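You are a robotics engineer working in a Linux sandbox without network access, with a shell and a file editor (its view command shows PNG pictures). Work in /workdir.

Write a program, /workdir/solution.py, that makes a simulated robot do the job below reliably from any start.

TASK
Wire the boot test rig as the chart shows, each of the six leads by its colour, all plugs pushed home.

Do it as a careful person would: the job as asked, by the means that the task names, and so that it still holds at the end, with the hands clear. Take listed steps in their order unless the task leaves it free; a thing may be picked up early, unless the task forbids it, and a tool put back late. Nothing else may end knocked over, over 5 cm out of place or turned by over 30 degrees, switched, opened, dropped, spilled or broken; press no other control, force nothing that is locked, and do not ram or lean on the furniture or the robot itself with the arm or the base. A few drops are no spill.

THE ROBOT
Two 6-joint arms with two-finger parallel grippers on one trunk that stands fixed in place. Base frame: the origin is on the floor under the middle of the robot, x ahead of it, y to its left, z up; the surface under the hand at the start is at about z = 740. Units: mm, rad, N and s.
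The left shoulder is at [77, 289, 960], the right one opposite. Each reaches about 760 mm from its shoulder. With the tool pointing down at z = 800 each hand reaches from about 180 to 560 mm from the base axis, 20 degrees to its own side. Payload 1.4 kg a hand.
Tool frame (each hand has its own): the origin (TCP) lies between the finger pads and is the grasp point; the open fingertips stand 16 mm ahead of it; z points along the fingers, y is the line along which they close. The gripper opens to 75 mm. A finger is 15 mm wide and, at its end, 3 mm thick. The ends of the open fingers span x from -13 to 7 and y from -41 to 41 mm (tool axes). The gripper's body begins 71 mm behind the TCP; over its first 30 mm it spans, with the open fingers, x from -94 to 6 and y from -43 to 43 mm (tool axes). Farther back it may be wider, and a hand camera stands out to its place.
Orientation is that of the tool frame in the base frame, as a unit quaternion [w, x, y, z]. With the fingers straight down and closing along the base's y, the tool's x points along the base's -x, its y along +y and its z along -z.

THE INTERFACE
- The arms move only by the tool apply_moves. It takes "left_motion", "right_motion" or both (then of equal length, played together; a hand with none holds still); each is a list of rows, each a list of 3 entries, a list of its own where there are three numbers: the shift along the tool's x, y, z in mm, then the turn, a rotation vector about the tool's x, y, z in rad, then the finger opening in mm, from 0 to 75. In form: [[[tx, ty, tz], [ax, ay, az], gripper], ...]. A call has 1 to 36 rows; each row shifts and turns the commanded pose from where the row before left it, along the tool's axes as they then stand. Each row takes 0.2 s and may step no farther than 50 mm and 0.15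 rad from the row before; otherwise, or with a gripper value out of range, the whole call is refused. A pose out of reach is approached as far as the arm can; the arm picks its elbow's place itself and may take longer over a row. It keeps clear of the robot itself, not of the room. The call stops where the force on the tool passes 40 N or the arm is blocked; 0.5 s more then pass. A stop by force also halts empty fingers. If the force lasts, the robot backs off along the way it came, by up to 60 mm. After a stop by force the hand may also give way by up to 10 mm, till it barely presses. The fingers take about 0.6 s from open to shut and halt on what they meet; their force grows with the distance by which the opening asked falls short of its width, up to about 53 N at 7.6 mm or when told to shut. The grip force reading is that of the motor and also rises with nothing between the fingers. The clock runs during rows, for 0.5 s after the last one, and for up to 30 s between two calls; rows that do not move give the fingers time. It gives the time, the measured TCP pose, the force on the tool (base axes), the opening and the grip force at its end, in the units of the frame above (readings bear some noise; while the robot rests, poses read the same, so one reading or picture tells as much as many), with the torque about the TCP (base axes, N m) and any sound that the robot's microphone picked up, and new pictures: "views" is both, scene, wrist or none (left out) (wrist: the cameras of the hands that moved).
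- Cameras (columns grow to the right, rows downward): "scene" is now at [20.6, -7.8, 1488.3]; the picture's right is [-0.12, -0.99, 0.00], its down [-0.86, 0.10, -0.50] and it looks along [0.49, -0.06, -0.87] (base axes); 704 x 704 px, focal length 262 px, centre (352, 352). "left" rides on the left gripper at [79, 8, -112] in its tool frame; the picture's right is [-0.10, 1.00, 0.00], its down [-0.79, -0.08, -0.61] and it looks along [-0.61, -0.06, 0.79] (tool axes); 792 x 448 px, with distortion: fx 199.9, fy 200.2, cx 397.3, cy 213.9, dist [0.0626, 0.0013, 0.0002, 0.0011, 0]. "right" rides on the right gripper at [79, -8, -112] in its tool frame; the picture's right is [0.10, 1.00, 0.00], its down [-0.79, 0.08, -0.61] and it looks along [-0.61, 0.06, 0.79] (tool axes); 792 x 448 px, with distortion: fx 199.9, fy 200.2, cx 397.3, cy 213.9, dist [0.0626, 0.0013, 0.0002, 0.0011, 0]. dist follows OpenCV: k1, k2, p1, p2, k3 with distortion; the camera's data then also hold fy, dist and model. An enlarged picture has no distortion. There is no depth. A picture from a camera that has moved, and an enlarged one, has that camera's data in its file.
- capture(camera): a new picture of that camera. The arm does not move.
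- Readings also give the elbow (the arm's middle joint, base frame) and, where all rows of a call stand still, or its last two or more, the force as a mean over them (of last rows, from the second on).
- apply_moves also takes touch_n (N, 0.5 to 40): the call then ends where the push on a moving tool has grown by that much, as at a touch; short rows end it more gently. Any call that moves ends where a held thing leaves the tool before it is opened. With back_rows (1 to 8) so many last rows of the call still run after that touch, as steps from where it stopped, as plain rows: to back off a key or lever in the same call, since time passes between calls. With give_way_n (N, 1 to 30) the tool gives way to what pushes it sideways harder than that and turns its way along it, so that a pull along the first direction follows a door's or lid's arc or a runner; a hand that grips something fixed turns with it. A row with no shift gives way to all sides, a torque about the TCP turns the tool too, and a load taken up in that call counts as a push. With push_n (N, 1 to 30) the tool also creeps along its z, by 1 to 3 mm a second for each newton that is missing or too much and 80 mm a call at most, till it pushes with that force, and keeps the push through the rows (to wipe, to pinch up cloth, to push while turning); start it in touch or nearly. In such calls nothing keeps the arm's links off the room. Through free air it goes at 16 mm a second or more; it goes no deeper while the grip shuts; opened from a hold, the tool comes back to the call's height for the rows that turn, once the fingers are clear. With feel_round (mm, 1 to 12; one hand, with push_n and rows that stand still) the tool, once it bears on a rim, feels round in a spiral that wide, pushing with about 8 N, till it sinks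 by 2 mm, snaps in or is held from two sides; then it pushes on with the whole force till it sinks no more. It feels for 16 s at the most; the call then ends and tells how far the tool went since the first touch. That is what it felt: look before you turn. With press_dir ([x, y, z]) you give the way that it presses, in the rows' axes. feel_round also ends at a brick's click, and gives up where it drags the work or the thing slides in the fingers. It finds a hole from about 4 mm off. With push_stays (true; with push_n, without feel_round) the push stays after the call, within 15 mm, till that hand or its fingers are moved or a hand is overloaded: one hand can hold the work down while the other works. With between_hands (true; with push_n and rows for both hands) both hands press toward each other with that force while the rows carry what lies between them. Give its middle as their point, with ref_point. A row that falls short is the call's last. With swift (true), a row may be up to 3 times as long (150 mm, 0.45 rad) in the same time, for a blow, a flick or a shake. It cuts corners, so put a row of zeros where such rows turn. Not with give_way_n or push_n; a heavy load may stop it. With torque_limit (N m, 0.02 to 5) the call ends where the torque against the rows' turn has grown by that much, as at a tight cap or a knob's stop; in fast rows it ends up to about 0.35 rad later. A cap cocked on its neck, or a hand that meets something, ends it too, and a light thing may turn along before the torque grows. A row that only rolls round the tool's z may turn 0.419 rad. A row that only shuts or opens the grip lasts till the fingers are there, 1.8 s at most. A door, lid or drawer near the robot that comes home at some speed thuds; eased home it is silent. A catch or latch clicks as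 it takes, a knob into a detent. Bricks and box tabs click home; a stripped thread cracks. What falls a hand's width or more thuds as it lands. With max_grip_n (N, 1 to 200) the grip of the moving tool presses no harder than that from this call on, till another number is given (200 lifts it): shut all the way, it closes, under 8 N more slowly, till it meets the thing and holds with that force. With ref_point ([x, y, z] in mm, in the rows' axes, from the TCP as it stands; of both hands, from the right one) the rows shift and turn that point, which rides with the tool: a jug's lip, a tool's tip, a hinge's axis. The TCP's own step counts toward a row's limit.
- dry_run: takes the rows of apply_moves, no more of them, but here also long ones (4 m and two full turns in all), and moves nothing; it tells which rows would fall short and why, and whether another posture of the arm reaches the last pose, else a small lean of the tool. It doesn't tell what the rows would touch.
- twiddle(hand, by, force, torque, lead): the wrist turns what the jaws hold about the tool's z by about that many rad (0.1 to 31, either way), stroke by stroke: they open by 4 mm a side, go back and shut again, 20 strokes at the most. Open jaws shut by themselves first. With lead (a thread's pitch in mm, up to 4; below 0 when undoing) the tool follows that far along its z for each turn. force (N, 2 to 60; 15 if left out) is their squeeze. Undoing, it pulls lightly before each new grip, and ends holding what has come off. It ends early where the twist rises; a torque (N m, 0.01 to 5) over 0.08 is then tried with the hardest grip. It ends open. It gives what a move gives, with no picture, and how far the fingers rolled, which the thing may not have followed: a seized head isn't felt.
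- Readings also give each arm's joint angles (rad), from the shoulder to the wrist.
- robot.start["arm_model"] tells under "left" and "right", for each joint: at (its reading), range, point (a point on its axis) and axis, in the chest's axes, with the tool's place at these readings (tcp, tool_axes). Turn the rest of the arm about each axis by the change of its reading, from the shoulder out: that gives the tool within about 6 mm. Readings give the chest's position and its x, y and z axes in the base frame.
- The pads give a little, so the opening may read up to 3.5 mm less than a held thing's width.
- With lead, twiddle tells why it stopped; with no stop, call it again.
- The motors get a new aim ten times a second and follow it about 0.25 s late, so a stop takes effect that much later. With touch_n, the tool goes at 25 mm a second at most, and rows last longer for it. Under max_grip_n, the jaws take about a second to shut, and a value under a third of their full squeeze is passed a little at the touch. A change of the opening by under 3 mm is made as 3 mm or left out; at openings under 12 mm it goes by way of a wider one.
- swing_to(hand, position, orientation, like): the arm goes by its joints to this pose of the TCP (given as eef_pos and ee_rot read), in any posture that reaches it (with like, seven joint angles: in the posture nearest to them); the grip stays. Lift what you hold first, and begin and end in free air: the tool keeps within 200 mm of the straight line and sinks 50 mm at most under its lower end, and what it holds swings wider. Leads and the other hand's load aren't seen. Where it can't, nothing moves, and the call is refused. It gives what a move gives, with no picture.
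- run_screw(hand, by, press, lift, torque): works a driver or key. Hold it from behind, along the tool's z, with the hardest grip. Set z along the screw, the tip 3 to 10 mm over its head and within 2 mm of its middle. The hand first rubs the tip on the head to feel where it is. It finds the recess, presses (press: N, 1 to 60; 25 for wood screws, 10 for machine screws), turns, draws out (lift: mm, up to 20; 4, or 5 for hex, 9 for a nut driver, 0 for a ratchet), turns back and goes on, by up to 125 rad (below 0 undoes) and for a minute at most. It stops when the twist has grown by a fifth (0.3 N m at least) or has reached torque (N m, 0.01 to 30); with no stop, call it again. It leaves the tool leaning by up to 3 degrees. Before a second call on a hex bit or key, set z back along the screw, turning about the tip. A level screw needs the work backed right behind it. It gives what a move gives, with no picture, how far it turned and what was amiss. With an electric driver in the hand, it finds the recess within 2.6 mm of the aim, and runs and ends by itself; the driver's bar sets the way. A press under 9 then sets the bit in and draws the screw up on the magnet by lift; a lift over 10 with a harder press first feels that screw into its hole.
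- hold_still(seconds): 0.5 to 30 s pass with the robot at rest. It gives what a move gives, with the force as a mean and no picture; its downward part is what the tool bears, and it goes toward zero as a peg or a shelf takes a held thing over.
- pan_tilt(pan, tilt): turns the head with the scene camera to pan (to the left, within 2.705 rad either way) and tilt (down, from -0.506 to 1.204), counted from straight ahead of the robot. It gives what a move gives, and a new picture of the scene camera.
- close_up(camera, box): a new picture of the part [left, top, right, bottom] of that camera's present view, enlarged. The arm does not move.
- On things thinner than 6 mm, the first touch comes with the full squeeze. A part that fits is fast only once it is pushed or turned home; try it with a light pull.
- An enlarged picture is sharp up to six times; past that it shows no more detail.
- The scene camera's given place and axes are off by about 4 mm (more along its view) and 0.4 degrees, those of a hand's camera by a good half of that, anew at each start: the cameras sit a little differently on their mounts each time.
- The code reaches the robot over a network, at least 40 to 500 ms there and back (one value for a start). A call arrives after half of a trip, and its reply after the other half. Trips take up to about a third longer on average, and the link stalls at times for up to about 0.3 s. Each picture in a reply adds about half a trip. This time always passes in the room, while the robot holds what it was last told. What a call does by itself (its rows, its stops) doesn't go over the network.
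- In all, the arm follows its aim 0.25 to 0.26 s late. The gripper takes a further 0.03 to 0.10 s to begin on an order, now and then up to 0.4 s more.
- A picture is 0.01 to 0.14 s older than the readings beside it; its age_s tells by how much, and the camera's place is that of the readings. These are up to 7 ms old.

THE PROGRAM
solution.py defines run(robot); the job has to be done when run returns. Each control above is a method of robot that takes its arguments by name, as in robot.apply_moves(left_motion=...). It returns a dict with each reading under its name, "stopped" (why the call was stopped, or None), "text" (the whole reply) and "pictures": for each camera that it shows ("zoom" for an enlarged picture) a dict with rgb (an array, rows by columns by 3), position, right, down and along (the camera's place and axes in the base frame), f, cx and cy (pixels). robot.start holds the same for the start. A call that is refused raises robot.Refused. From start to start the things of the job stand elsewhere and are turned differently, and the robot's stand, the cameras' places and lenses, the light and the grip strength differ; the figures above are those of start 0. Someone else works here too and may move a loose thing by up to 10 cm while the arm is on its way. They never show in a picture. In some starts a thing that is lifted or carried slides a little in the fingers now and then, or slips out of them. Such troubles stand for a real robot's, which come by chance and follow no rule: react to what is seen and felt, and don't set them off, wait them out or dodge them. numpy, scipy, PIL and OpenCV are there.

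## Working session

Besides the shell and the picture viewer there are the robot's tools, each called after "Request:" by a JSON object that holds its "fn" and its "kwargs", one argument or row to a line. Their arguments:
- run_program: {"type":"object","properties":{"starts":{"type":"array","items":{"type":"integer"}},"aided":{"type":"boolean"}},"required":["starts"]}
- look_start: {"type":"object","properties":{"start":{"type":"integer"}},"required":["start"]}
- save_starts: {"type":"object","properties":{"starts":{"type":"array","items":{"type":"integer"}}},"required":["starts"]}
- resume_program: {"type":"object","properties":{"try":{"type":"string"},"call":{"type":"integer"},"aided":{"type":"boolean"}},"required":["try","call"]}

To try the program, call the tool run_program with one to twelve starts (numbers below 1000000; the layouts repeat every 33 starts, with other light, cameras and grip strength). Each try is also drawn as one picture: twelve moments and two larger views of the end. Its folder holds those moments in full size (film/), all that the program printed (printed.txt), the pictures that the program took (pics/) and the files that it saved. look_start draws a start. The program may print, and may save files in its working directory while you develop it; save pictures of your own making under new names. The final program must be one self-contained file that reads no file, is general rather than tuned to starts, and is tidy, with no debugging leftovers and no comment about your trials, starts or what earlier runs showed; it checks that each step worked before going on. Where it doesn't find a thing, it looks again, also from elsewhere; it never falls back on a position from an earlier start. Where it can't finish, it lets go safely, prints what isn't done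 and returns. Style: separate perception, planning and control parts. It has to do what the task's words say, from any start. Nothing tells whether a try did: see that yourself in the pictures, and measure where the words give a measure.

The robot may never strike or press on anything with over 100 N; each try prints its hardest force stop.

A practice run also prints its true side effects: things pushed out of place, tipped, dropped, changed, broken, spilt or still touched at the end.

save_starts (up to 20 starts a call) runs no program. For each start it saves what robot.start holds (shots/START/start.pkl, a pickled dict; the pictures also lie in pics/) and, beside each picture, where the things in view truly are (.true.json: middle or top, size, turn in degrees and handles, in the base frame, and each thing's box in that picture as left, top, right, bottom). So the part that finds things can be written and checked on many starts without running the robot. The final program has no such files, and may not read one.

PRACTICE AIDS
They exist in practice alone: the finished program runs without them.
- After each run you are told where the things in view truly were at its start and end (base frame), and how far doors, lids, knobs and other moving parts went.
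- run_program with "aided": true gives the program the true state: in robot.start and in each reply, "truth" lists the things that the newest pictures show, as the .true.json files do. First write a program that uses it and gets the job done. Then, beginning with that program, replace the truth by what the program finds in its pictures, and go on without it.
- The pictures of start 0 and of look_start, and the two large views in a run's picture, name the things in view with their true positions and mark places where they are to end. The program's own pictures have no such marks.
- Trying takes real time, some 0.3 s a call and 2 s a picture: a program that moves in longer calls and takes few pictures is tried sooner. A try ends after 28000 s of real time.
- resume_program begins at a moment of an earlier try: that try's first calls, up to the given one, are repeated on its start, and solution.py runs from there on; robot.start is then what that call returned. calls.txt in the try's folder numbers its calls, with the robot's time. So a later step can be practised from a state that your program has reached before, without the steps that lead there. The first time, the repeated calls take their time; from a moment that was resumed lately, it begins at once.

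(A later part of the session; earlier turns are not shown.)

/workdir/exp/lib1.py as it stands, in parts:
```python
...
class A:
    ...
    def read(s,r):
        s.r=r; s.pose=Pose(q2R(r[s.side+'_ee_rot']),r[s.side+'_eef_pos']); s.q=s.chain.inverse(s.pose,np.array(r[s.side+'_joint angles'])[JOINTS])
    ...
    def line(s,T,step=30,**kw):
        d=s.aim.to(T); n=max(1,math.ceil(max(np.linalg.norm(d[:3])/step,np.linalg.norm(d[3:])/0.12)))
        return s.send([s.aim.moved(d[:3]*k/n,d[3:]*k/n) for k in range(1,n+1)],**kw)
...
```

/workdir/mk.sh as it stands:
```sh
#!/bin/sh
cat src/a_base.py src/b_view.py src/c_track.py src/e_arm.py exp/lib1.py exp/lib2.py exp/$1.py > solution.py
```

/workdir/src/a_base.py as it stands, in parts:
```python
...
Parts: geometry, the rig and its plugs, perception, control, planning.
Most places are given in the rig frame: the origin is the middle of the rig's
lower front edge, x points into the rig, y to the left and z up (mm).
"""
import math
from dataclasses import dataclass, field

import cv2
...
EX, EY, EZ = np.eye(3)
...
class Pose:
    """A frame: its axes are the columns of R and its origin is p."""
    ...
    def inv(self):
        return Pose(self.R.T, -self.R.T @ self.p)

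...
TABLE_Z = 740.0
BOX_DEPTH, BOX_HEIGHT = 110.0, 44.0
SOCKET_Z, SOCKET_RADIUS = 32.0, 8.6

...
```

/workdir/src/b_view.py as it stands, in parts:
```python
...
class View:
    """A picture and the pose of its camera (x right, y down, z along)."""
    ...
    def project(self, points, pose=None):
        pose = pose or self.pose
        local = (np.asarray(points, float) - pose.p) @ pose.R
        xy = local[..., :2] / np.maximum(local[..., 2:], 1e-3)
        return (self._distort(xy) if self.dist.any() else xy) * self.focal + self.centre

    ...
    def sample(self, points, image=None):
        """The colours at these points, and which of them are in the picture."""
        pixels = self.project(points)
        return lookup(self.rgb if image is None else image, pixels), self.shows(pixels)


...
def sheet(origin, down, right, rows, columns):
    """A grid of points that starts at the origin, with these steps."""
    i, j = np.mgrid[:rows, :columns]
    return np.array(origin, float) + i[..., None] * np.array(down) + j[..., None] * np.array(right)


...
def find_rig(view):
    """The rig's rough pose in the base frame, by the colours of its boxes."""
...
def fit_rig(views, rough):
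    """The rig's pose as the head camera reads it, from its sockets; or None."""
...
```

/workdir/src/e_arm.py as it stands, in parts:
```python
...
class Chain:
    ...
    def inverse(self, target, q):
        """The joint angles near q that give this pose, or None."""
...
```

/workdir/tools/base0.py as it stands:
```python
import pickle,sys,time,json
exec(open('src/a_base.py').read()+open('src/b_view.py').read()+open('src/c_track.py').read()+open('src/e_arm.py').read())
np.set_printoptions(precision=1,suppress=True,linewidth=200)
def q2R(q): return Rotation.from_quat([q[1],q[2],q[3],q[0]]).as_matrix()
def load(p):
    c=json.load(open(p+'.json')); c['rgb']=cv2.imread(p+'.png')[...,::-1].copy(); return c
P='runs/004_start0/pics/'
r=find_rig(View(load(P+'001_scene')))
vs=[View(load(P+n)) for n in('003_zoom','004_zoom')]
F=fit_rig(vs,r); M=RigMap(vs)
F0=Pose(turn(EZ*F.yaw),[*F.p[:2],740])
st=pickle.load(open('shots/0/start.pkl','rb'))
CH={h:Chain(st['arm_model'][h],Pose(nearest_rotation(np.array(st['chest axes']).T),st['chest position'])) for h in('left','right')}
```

```bash
cd /workdir; cat > tools/t10.py <<'E'
exec(open('tools/base0.py').read())
L=pickle.load(open('runs/013_start0/log.pkl','rb'))
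faces,R,p,arms=pickle.load(open('runs/009_start0/state.pkl','rb')); F=Pose(R,p); ch=CH['right']
q0=None
for d in L:
    if 'tool' in d:
        qt=ch.inverse(F@Pose(*d['tool']),d['q'])
        if d['tag']!=q0: print(d['tag']); q0=d['tag']; r0=d['q']; t0=qt; a0=d['aq']
        j=int(q0[1])
        print('cmd %6.1f'%((d['aq']-a0)[j]*1000),'read',(d['q']-r0)*1000,'true',(qt-t0)*1000,'lag',(d['aq']-d['q'])*1000)
E
python tools/t10.py
```

```text
j0
cmd    0.0 read [0. 0. 0. 0. 0. 0.] true [0. 0. 0. 0. 0. 0.] lag [  6.  -32.9  14.8   2.3   7.7   5.4]
cmd   -5.6 read [-1.3 -0.5  1.  -0.5 -0.1  0.8] true [ 0.2 -0.5  1.2 -1.   0.2  1.5] lag [  1.6 -32.3  13.9   2.8   7.8   4.5]
cmd  -10.5 read [-3.3 -3.1  5.9 -5.2  0.4 -1.8] true [-0.2 -2.7  6.8 -6.8  0.7 -1.4] lag [ -1.2 -29.7   8.9   7.5   7.3   7.1]
cmd  -17.5 read [-6.3 -2.1  4.5 -4.   1.  -2.6] true [-0.4 -1.4  4.5 -5.   1.2 -2.5] lag [ -5.3 -30.7  10.3   6.4   6.7   8. ]
cmd  -24.5 read [-13.6  -2.7   6.1  -3.5   2.5  -1.7] true [-7.7 -1.8  3.2 -0.9  1.8 -0.9] lag [ -4.9 -30.2   8.7   5.8   5.2   7. ]
cmd  -42.0 read [-30.8  -3.4   9.1  -1.9   3.1  -1.5] true [-24.4  -2.6   7.9  -1.4   3.4  -0.8] lag [ -5.2 -29.4   5.8   4.2   4.5   6.9]
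cmd  -36.4 read [-30.4  -4.4  11.1  -4.1   1.9  -1.1] true [-24.9  -4.1  10.6  -3.9   2.1  -0.5] lag [ -0.1 -28.4   3.8   6.4   5.8   6.4]
cmd  -31.5 read [-25.2  -3.3   7.5  -0.1   3.6   1.9] true [-23.8  -2.6   6.3   0.4   2.8   1.7] lag [ -0.3 -29.5   7.3   2.4   4.1   3.4]
cmd  -24.5 read [-24.8  -4.   10.3  -0.9   2.1   0.9] true [-24.1  -4.   11.3  -2.4   3.3   1.5] lag [  6.3 -28.9   4.6   3.2   5.6   4.5]
cmd  -17.5 read [-18.1  -4.    8.8   1.4   2.2   3.5] true [-17.5  -3.6   8.8   1.3   3.    4.4] lag [  6.6 -28.8   6.    0.9   5.5   1.8]
cmd  -12.6 read [-12.1  -5.5  11.3  -1.3   0.6   3.2] true [-11.9  -5.9  13.5  -3.7   1.9   3.4] lag [  5.5 -27.3   3.6   3.7   7.1   2.1]
j1
cmd    0.0 read [0. 0. 0. 0. 0. 0.] true [0. 0. 0. 0. 0. 0.] lag [ 0.6 13.4  2.3  5.4  8.   2.9]
cmd  -11.5 read [-0.6 -0.9 -0.3  0.9 -0.3 -0.6] true [-0.4  0.3 -1.3  1.8 -1.1 -0.6] lag [1.2 2.7 2.6 4.5 8.3 3.5]
cmd  -21.6 read [ 0.3 -0.4 -2.5  3.   0.1  0.3] true [-0.5  1.2 -3.3  3.9 -1.2  0.3] lag [ 0.3 -7.8  4.7  2.4  7.9  2.6]
cmd  -36.0 read [-0.1 -1.  -3.1  5.4  1.4 -0.1] true [-0.3  1.4 -3.5  5.8  0.6 -0.1] lag [  0.7 -21.6   5.4  -0.    6.6   3. ]
cmd  -50.4 read [ 0.1 -6.4 -3.9 10.6  3.2  1.5] true [-0.1 -3.6 -4.3 11.8  1.   1.6] lag [  0.5 -30.6   6.2  -5.2   4.8   1.4]
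cmd  -86.4 read [ -0.9 -39.7  -4.5   9.9   2.6  -0.2] true [ -0.3 -37.7  -0.4   6.7   1.1   0.4] lag [  1.5 -33.3   6.8  -4.5   5.4   3.1]
cmd  -74.9 read [  0.  -39.7  -3.7   9.4   3.    0.8] true [ -0.1 -38.2   0.7   6.    1.6   1.1] lag [  0.5 -21.7   5.9  -4.    5.    2.1]
cmd  -64.8 read [  0.7 -39.1  -4.2  11.    2.    2. ] true [  0.4 -38.2   0.    7.6   1.4   2.3] lag [ -0.1 -12.3   6.5  -5.6   6.    0.9]
cmd  -50.4 read [  0.3 -38.8  -2.8   9.3   1.9   1.7] true [  0.3 -38.1  -0.6   7.6   1.3   1.9] lag [ 0.2  1.8  5.  -3.9  6.1  1.2]
cmd  -36.0 read [ -0.3 -39.2  -0.3   6.5   1.1  -1. ] true [ -0.5 -39.3   1.1   5.3   0.7  -0.9] lag [ 0.9 16.6  2.5 -1.1  6.9  3.9]
cmd  -25.9 read [  2.6 -27.   -2.2   8.9   4.9   1.6] true [  1.8 -28.4   1.8   5.6   5.4   1.8] lag [-2.  14.5  4.5 -3.5  3.1  1.3]
j2
cmd    0.0 read [0. 0. 0. 0. 0. 0.] true [0. 0. 0. 0. 0. 0.] lag [-1.3 -0.6 14.7 -3.5  4.7  0.7]
cmd  -12.8 read [-2.   0.6 -0.5 -0.4 -0.4  0.1] true [ 0.1  1.1 -0.1 -1.7  0.   0.3] lag [ 0.6 -1.2  2.3 -3.1  5.   0.5]
cmd  -24.0 read [-1.1  0.1  0.6 -2.6  0.8 -1.7] true [ 0.7  0.3  2.4 -5.   1.4 -0.6] lag [ -0.2  -0.7 -10.   -0.9   3.8   2.4]
cmd  -40.0 read [ -1.4   1.2 -23.2   0.8   0.1  -1.6] true [ -0.2   1.1 -22.7   0.8  -0.6  -1.1] lag [ 0.1 -1.8 -2.1 -4.3  4.6  2.3]
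cmd  -56.0 read [ -2.1   1.  -31.1   1.6   2.1  -0.1] true [ -0.7   1.5 -31.1   2.7  -0.2   0.1] lag [  0.8  -1.6 -10.2  -5.1   2.6   0.8]
cmd  -96.0 read [ -1.6   0.9 -71.4   0.2  -0.   -3.4] true [ -1.3   1.6 -71.9   2.2  -2.3  -2.5] lag [ 0.3 -1.5 -9.9 -3.8  4.7  4.1]
cmd  -83.2 read [ -1.8   0.8 -70.8  -0.3  -0.1  -3.6] true [ -1.1   1.4 -71.2   1.2  -1.8  -2.9] lag [ 0.4 -1.4  2.3 -3.2  4.7  4.3]
cmd  -72.0 read [ -0.7   0.7 -67.8   3.    0.7  -1.4] true [ -1.1   2.3 -70.4   5.9  -1.6  -0.9] lag [-0.6 -1.3 10.4 -6.5  4.   2.1]
cmd  -56.0 read [ -0.8   0.3 -55.3  -1.4   2.   -0.2] true [ -0.4   0.3 -55.8   0.    0.   -0.2] lag [-0.6 -0.9 14.  -2.1  2.7  0.9]
cmd  -40.0 read [ -1.4   0.7 -33.1   2.3   0.5  -1.4] true [ -0.9   2.2 -35.9   5.1  -1.5  -1.9] lag [ 0.1 -1.3  7.7 -5.8  4.2  2.1]
cmd  -28.8 read [  0.    0.3 -21.1  -0.2   0.3  -2.2] true [ -1.2   1.3 -22.8   1.6  -1.7  -2.9] lag [-1.4 -0.9  7.  -3.3  4.4  2.9]
j3
cmd    0.0 read [0. 0. 0. 0. 0. 0.] true [0. 0. 0. 0. 0. 0.] lag [ -0.7  -0.1 -12.6  14.9   5.2   2.8]
cmd  -11.2 read [-0.8 -0.5 -2.8  3.  -0.3 -0.8] true [-0.4 -0.3 -3.9  4.8 -0.6 -0.3] lag [ 0.1  0.3 -9.7  0.8  5.5  3.6]
cmd  -21.0 read [ 0.2 -0.4 -6.2  3.8 -0.  -0.3] true [ 0.1 -1.  -6.8  5.6 -0.   0.3] lag [-1.   0.3 -6.3 -9.9  5.2  3.1]
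cmd  -35.0 read [-2.4  0.2 -8.5  0.8  0.9  0.1] true [-0.5 -0.4 -8.7  2.9  1.1  0.5] lag [  1.6  -0.3  -4.1 -20.8   4.3   2.7]
cmd  -49.0 read [  0.3   0.8  -9.7 -11.4   3.9   1.5] true [  0.    1.  -12.   -7.6   2.6   2.3] lag [ -1.   -1.   -2.9 -22.6   1.3   1.3]
cmd  -84.0 read [ -1.2   1.2 -10.  -43.    2.9   0.1] true [ -0.1   1.7 -12.5 -38.7   1.    0.5] lag [  0.4  -1.3  -2.6 -26.1   2.2   2.7]
cmd  -72.8 read [ -0.8   1.6 -10.6 -47.4   1.9  -0.3] true [ -0.8   2.1 -14.6 -42.1   0.   -0.1] lag [  0.1  -1.8  -1.9 -10.4   3.3   3. ]
cmd  -63.0 read [  0.1   1.5 -11.  -46.7   2.3   0.7] true [ -0.5   2.2 -14.9 -41.5   0.5   0.7] lag [-0.9 -1.7 -1.6 -1.4  2.8  2.1]
cmd  -49.0 read [  0.7   2.  -11.7 -40.2   2.    0.4] true [ -0.8   2.2 -14.4 -35.8  -0.5   0.3] lag [-1.4 -2.1 -0.9  6.2  3.1  2.3]
cmd  -35.0 read [ -1.9   0.5  -9.4 -32.3   1.4   1.9] true [ -0.9   1.1 -12.2 -29.2   0.2   2. ] lag [ 1.1 -0.6 -3.1 12.2  3.8  0.9]
cmd  -25.2 read [ -1.    0.6  -8.6 -16.7   2.3   1.8] true [  0.6   1.1 -10.6 -14.2   2.    2.2] lag [ 0.2 -0.7 -4.   6.4  2.9  1. ]
j4
cmd    0.0 read [0. 0. 0. 0. 0. 0.] true [0. 0. 0. 0. 0. 0.] lag [ -1.   -1.4  -1.9 -13.2   8.9   1.3]
cmd   -8.8 read [-0.3 -0.   0.1 -0.2 -0.1 -0.3] true [-0.1  0.1 -0.5  0.6  0.1 -0.1] lag [ -0.7  -1.4  -2.  -13.    0.2   1.6]
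cmd  -16.5 read [-0.6 -1.1  1.3 -2.3 -2.1 -2.6] true [-0.6 -0.7  0.8 -0.9 -1.8 -2.1] lag [ -0.4  -0.3  -3.3 -10.9  -5.5   3.9]
cmd  -27.5 read [ 0.1 -0.7  1.4 -2.6 -1.8 -2. ] true [-0.2 -0.5  0.8 -1.3 -0.5 -1.5] lag [ -1.1  -0.8  -3.4 -10.6 -16.8   3.3]
cmd  -38.5 read [ -0.3  -0.5   1.8  -3.1 -15.    0.5] true [ -0.3  -1.4   4.6  -5.2 -11.9   1. ] lag [ -0.7  -0.9  -3.7 -10.1 -14.6   0.7]
cmd  -66.0 read [ -1.   -1.1   2.   -3.4 -43.1  -0.2] true [  0.1  -1.2   1.7  -0.9 -41.4   0.8] lag [  0.   -0.4  -4.   -9.8 -14.    1.5]
cmd  -57.2 read [ -1.   -1.1   2.   -3.4 -43.1  -0.2] true [  0.3  -1.5   2.5  -1.7 -41.1   0.9] lag [ 0.  -0.4 -4.  -9.8 -5.2  1.5]
cmd  -49.5 read [ -1.4  -0.4   1.   -1.9 -41.9  -0.7] true [  0.3  -1.2   1.9  -0.8 -40.8   0.5] lag [  0.4  -1.1  -3.  -11.3   1.3   1.9]
cmd  -38.5 read [ -2.9  -0.5   0.8  -2.1 -42.5  -2.1] true [ -0.8  -0.4   0.1  -0.  -42.4  -1.3] lag [  1.9  -1.   -2.7 -11.1  12.9   3.4]
cmd  -27.5 read [ -0.6   0.    0.3  -2.  -27.2  -1.1] true [  0.   -0.5   0.6  -1.  -26.5   0.2] lag [ -0.4  -1.5  -2.3 -11.2   8.6   2.4]
cmd  -19.8 read [ -2.2  -0.8   1.8  -2.1 -22.9  -1.5] true [ -1.   -1.2   2.8  -3.2 -22.   -1.1] lag [  1.2  -0.6  -3.8 -11.1  12.    2.7]
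j5
cmd    0.0 read [0. 0. 0. 0. 0. 0.] true [0. 0. 0. 0. 0. 0.] lag [  0.   -0.9  -1.8 -12.8  -1.5   7.2]
cmd  -10.4 read [-0.8 -0.3  0.6 -0.6 -0.3 -0.8] true [-0.1 -0.1  0.5 -0.7 -0.2  0.4] lag [  0.8  -0.5  -2.4 -12.2  -1.1  -2.4]
cmd  -19.5 read [-0.3 -1.1  2.7 -3.6  0.8 -3. ] true [ 0.3 -0.7  2.1 -2.9  0.7 -1. ] lag [ 0.3  0.3 -4.5 -9.2 -2.2 -9.3]
cmd  -32.5 read [ -1.4  -1.1   3.5  -4.   -1.7 -13.8] true [ -0.2  -1.4   3.1  -2.5  -1.9 -11.3] lag [  1.4   0.3  -5.3  -8.9   0.3 -11.4]
cmd  -45.5 read [ -2.1   0.1   1.7  -3.3  -1.7 -27. ] true [  0.2   1.   -0.1  -0.9  -2.4 -24.3] lag [  2.1  -0.9  -3.5  -9.5   0.3 -11.3]
cmd  -78.0 read [  0.3  -0.3   1.7  -2.7   1.2 -56.6] true [  0.8  -0.9   2.5  -2.8   1.9 -54.1] lag [ -0.2  -0.5  -3.5 -10.1  -2.6 -14.1]
cmd  -67.6 read [  0.9  -0.3   1.6  -2.3   1.4 -56. ] true [  1.   -1.2   3.5  -3.9   2.4 -54.7] lag [ -0.9  -0.6  -3.4 -10.5  -2.9  -4.4]
cmd  -58.5 read [ -0.9  -1.6   3.6  -4.8  -0.3 -55.7] true [  0.4  -2.    4.8  -5.6   0.3 -55.4] lag [ 0.9  0.7 -5.5 -8.  -1.1  4.4]
cmd  -45.5 read [  0.1  -1.3   3.5  -4.4   0.4 -46.4] true [  0.7  -1.2   3.4  -3.9   0.4 -45.7] lag [-0.1  0.4 -5.3 -8.4 -1.8  8.1]
cmd  -32.5 read [ -0.6  -0.3   0.5  -1.3  -1.4 -33.9] true [  0.1  -0.3  -0.2   0.2  -1.1 -33.4] lag [  0.6  -0.5  -2.3 -11.5  -0.    8.7]
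cmd  -23.4 read [  0.4   0.8  -0.2  -1.2  -0.7 -24.6] true [  0.3   0.8  -0.1  -0.5  -0.8 -24.1] lag [ -0.4  -1.7  -1.6 -11.6  -0.7   8.4]
```

```bash
cd /workdir; python - <<'E'
import pickle
for s in (4,13,19,25,40):
    L=pickle.load(open(f'runs/006_start{s}/log.pkl','rb'))
    print(s,[(d['tag'],[(k,p['rgb'].shape,round(p['f'])) for k,p in d.get('pictures',{}).items()]) for d in L])
E
cat exp/e3.py; python - <<'E'
import cv2,numpy as np
ims=[cv2.imread(f'/workdir/shots/{s}/pics/000_scene.png')[250:470,130:570] for s in range(32)]
cv2.imwrite('/workdir/view/m.png',np.vstack([np.hstack(ims[i:i+4]) for i in range(0,32,4)]))
E
```

```text
4 [('start', [('scene', (704, 704, 3), 348), ('right', (448, 792, 3), 200), ('left', (448, 792, 3), 200)]), ('', []), ('scene', [('scene', (704, 704, 3), 348)]), ('rig', [('zoom', (704, 704, 3), 2114)]), ('rig', [('zoom', (704, 704, 3), 2114)]), ('rig', [('zoom', (704, 704, 3), 2114)]), ('rig', [('zoom', (704, 704, 3), 2114)]), ('chart', [('zoom', (704, 704, 3), 1115)]), ('all', [('zoom', (704, 704, 3), 613)])]
13 [('start', [('scene', (704, 704, 3), 344), ('right', (448, 792, 3), 200), ('left', (448, 792, 3), 200)]), ('', []), ('scene', [('scene', (704, 704, 3), 344)]), ('rig', [('zoom', (704, 704, 3), 2087)]), ('rig', [('zoom', (704, 704, 3), 2087)]), ('rig', [('zoom', (704, 704, 3), 2087)]), ('rig', [('zoom', (704, 704, 3), 2087)]), ('chart', [('zoom', (704, 704, 3), 1100)]), ('all', [('zoom', (704, 704, 3), 605)])]
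19 [('start', [('scene', (704, 704, 3), 333), ('right', (448, 792, 3), 200), ('left', (448, 792, 3), 200)]), ('', []), ('scene', [('scene', (704, 704, 3), 333)]), ('rig', [('zoom', (704, 704, 3), 2022)]), ('rig', [('zoom', (704, 704, 3), 2022)]), ('rig', [('zoom', (704, 704, 3), 2022)]), ('rig', [('zoom', (704, 704, 3), 2022)]), ('chart', [('zoom', (704, 704, 3), 1066)]), ('all', [('zoom', (704, 704, 3), 586)])]
25 [('start', [('scene', (704, 704, 3), 320), ('right', (448, 792, 3), 200), ('left', (448, 792, 3), 200)]), ('', []), ('scene', [('scene', (704, 704, 3), 320)]), ('rig', [('zoom', (704, 704, 3), 1944)]), ('rig', [('zoom', (704, 704, 3), 1944)]), ('rig', [('zoom', (704, 704, 3), 1944)]), ('rig', [('zoom', (704, 704, 3), 1944)]), ('chart', [('zoom', (704, 704, 3), 1025)]), ('all', [('zoom', (704, 704, 3), 564)])]
40 [('start', [('scene', (704, 704, 3), 290), ('right', (448, 792, 3), 200), ('left', (448, 792, 3), 200)]), ('', []), ('scene', [('scene', (704, 704, 3), 290)]), ('rig', [('zoom', (704, 704, 3), 1760)]), ('rig', [('zoom', (704, 704, 3), 1760)]), ('rig', [('zoom', (704, 704, 3), 1760)]), ('rig', [('zoom', (704, 704, 3), 1760)]), ('chart', [('zoom', (704, 704, 3), 928)]), ('all', [('zoom', (704, 704, 3), 510)])]
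def run(robot):
    D=Dev(robot)
    D.go('left',[300,330,900],DOWN); D.go('right',[300,-330,900],DOWN)
    for h,ys in (('right',(-380,-290,-200,-130,-60,20,120)),('left',(300,220,150,60,-20))):
        for k,y in enumerate(ys):
            D.go(h,[440,y,830],ori(0,40))
            r=D.go(h,[455,y,805+(k%2)*25],ori(0,45-(k%2)*15),views='wrist',tag='rig')
            c=r['pictures'][h]
            u=proj(c,[495,y,768]); D.zoom(h,wbox(u,300),'rigz')
            if y in (-290,-130,150): D.zoom(h,wbox(u,132),'rigzz')
        D.go(h,[300,330*np.sign(ys[0]),900],DOWN)
    D.go('right',[380,-60,870],DOWN,g=0)
    r=D.go('left',[430,130,880],ori(-35,25),views='wrist',tag='finger')
    u=proj(r['pictures']['left'],[400,-60,900]); D.zoom('left',wbox(u,330),'fingerz')
    D.cap('right','closed')
    D.save()
```

View /workdir/view/m.png

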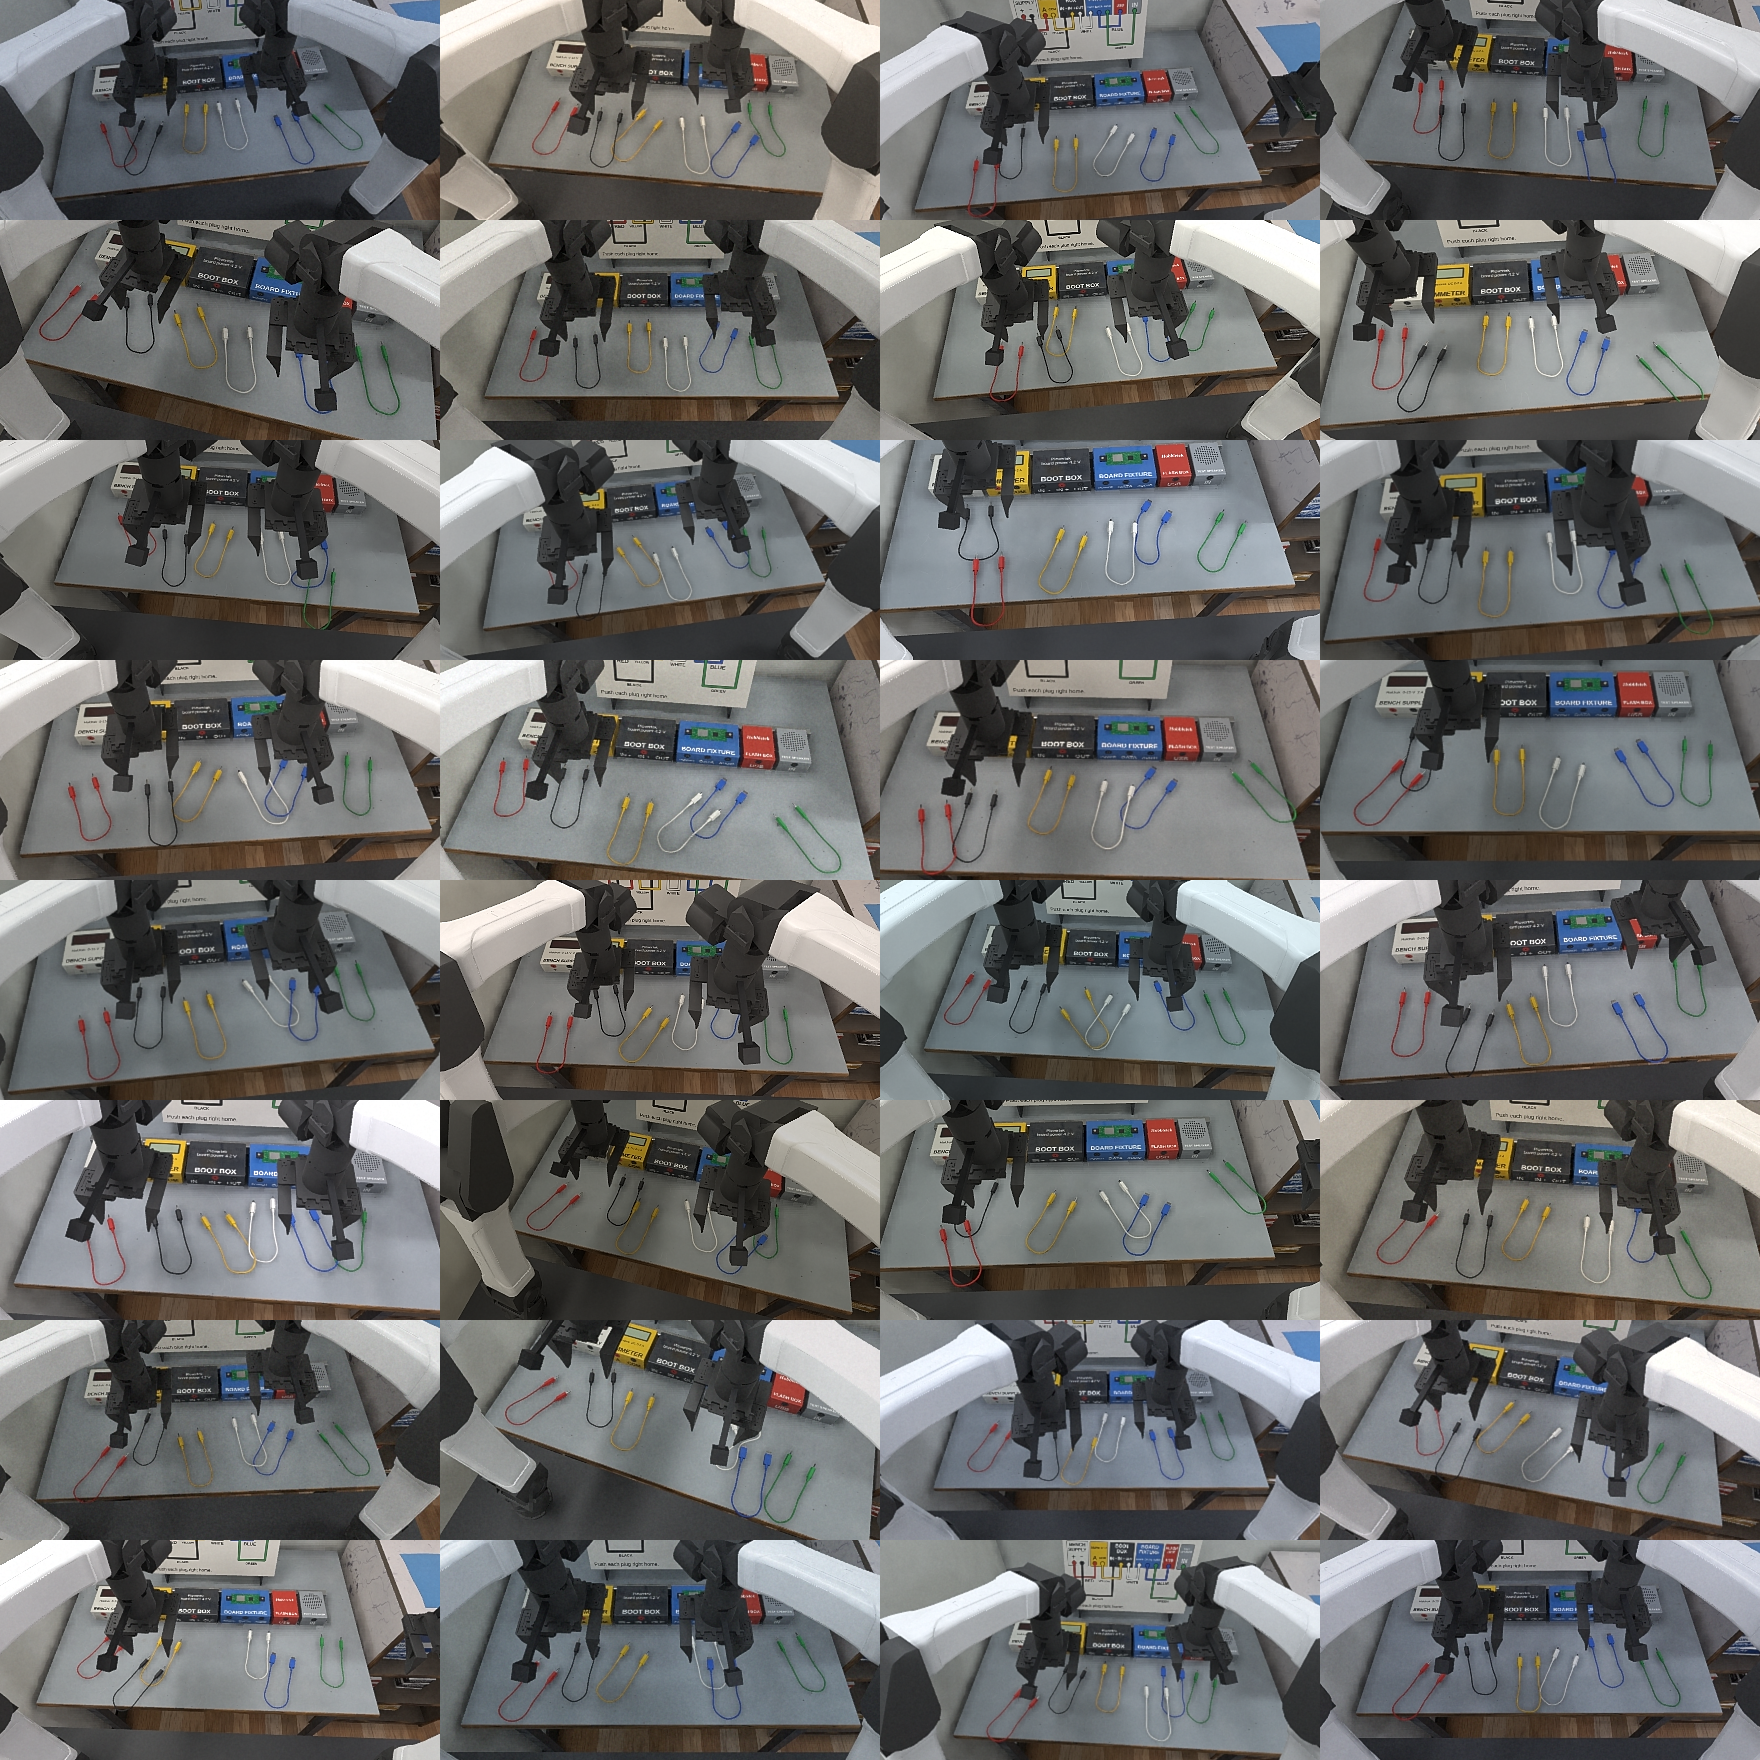

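```bash
cd /workdir; mkdir -p old; cp -r src old/src1; python - <<'E'
import re
s=open('src/a_base.py').read()
s=s.replace("BOX_DEPTH, BOX_HEIGHT = 110.0, 44.0\nSOCKET_Z, SOCKET_RADIUS = 32.0, 8.6","BOX_DEPTH, BOX_HEIGHT = 110.0, 46.0\nSOCKET_Z, SOCKET_RADIUS = 34.0, 8.6")
s=s.replace("""Most places are given in the rig frame: the origin is the middle of the rig's
lower front edge, x points into the rig, y to the left and z up (mm).""","""Most places are given in the rig frame: the origin lies on the table under the
middle of the rig's front, x points into the rig, y to the left and z up (mm).""")
s=s.replace("from dataclasses import dataclass, field\n","from dataclasses import dataclass\n")
s+='''

@dataclass
class Shape:
    """A plug in its own frame: x runs along the pin from the front of the body, z is up."""
    outline: np.ndarray
    body: float
    pin: float
    boot: float = 10.0

    @property
    def width(self):
        return 2 * self.outline[:, 0].max()

    @property
    def height(self):
        return 2 * self.outline[:, 1].max()


def hexagon(radius):
    angles = np.arange(6) * math.pi / 3
    return radius * np.c_[np.cos(angles), np.sin(angles)]


BANANA = Shape(hexagon(7.0), body=28.0, pin=16.0)
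BARREL = Shape(hexagon(7.0), body=28.0, pin=10.0)
JACK = Shape(hexagon(6.0), body=26.0, pin=14.0)
USB = Shape(np.array([(8, 4.5), (-8, 4.5), (-8, -4.5), (8, -4.5)]), body=25.0, pin=12.0)


@dataclass
class Lead:
    """A line of the chart; `tint` is the log of the lead's colour over the table's."""
    name: str
    shape: Shape
    sockets: tuple
    tint: tuple


LEADS = [
    Lead("red", BANANA, ("supply +", "ammeter A"), (0.2, -1.0, -1.1)),
    Lead("black", BANANA, ("supply -", "boot IN-"), (-0.9, -0.9, -0.9)),
    Lead("yellow", BANANA, ("ammeter COM", "boot IN+"), (0.35, 0.05, -1.4)),
    Lead("white", BARREL, ("boot OUT", "fixture POWER"), (0.42, 0.38, 0.32)),
    Lead("blue", USB, ("fixture DATA", "flash USB"), (-0.9, -0.45, 0.25)),
    Lead("green", JACK, ("fixture AUDIO", "speaker IN"), (-1.1, -0.15, -0.8)),
]
'''
open('src/a_base.py','w').write(s)
E
cat > tools/base.py <<'E'
import pickle,sys,time,json,glob,os
exec(''.join(open(f).read() for f in sorted(glob.glob('/workdir/src/*.py'))))
np.set_printoptions(precision=2,suppress=True,linewidth=200)
def load(p):
    c=json.load(open(p+'.json')); c['rgb']=cv2.imread(p+'.png')[...,::-1].copy(); return c
def save(im,name='m',gain=1): cv2.imwrite(f'/workdir/view/{name}.png',np.clip(np.asarray(im,float)[...,::-1]*gain,0,255).astype(np.uint8))
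def tile(ims,cols):
    H=max(i.shape[0] for i in ims);W=max(i.shape[1] for i in ims); M=np.zeros(((len(ims)+cols-1)//cols*H,cols*W,3),np.float32)
    for k,im in enumerate(ims): M[k//cols*H:k//cols*H+im.shape[0],k%cols*W:k%cols*W+im.shape[1]]=im
    return M
E
cat > tools/t11.py <<'E'
exec(open('tools/base.py').read())
ims=[]
for s in (4,13,19,25):
    L=pickle.load(open(f'runs/006_start{s}/log.pkl','rb'))
    v=View(L[2]['pictures']['scene']); r=find_rig(v); vs=[View(d['pictures']['zoom']) for d in L if d['tag']=='rig']
    F=fit_rig(vs,r); print(F.p,F.yaw)
    a=View(L[-1]['pictures']['zoom'],F.inv())
    im,_=a.sample(sheet((120,640,0),-EX,-EY,460,1280)); ims.append(im)
    for y in range(-600,601,100): cv2.line(im,(640-y,0),(640-y,12),(255,0,0),1)
    for x in range(-300,101,100): cv2.line(im,(0,120-x),(12,120-x),(255,0,0),1)
save(tile(ims,1))
E
python tools/t11.py
```

```text
[539.87 111.42 743.21] -0.00149900806095523
[552.02  60.6  741.45] -0.005661697820062882
[487.3  -38.16 741.4 ] 0.0018166088037434472
[490.43 112.63 744.73] 0.0006124068997679362
```

View /workdir/view/m.png

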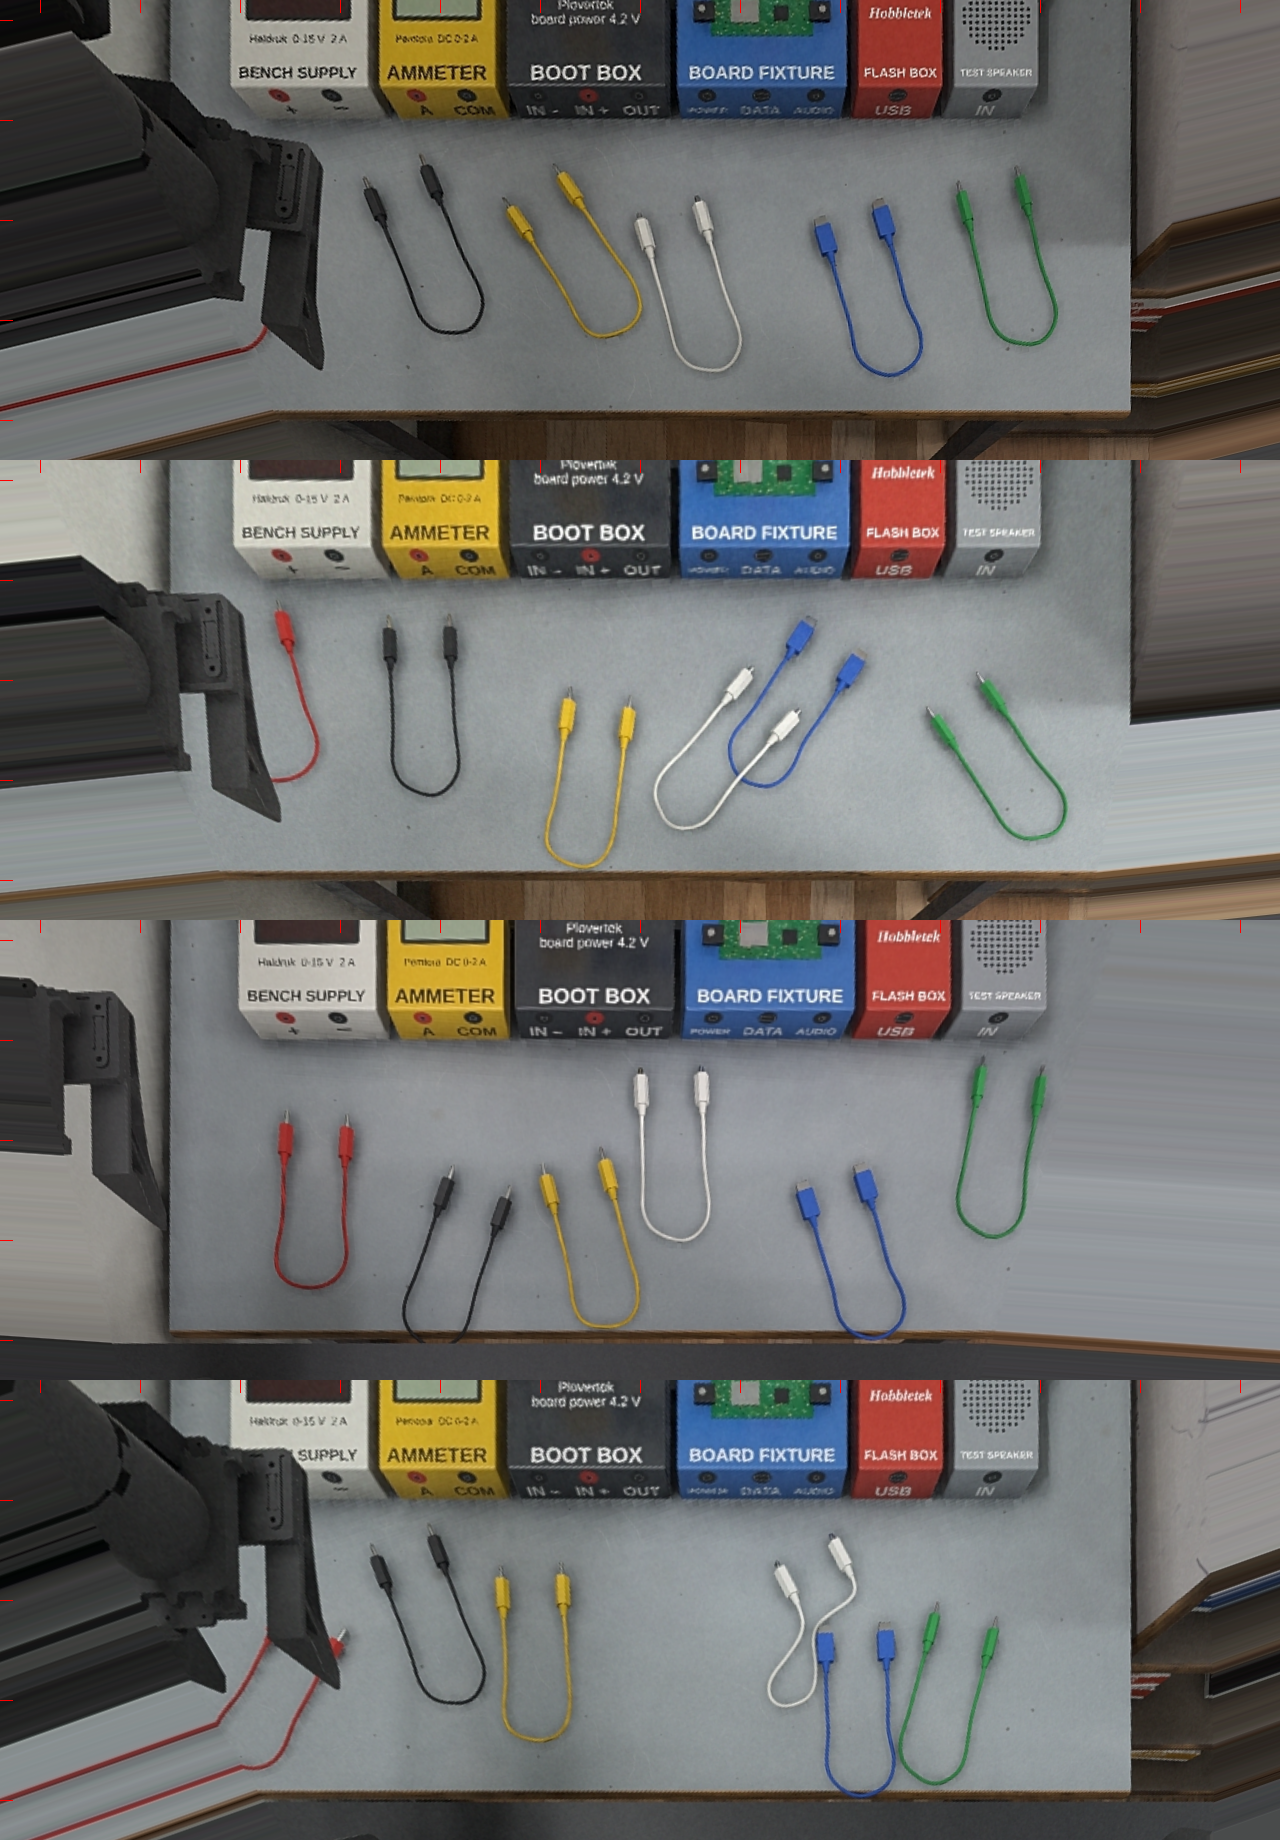

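```bash
cd /workdir; cat > tools/t12.py <<'E'
exec(open('tools/base.py').read())
ims=[]
for s in (13,19):
    L=pickle.load(open(f'runs/006_start{s}/log.pkl','rb'))
    v=View(L[2]['pictures']['scene']); r=find_rig(v); vs=[View(d['pictures']['zoom']) for d in L if d['tag']=='rig']
    F=fit_rig(vs,r)
    for p in (L[0]['pictures']['scene'],):
        a=View(p,F.inv()); im=cv2.resize(a.rgb,None,fx=1.3,fy=1.3,interpolation=cv2.INTER_CUBIC)
        for y,c in ((470,(255,0,0)),(520,(0,255,0)),(570,(0,0,255))):
            for z in (-740,):
                pts=a.project(np.c_[np.linspace(-900,400,30),np.full(30,y),np.full(30,z)])*1.3
                for u in pts: cv2.circle(im,(int(u[0]),int(u[1])),1,c,-1)
            pts=a.project(np.c_[np.full(30,320),np.full(30,y),np.linspace(0,600,30)])*1.3
            for u in pts: cv2.circle(im,(int(u[0]),int(u[1])),1,c,-1)
        ims.append(im)
save(tile(ims,2),gain=1.3)
E
python tools/t12.py
```

```text
(no output)
```

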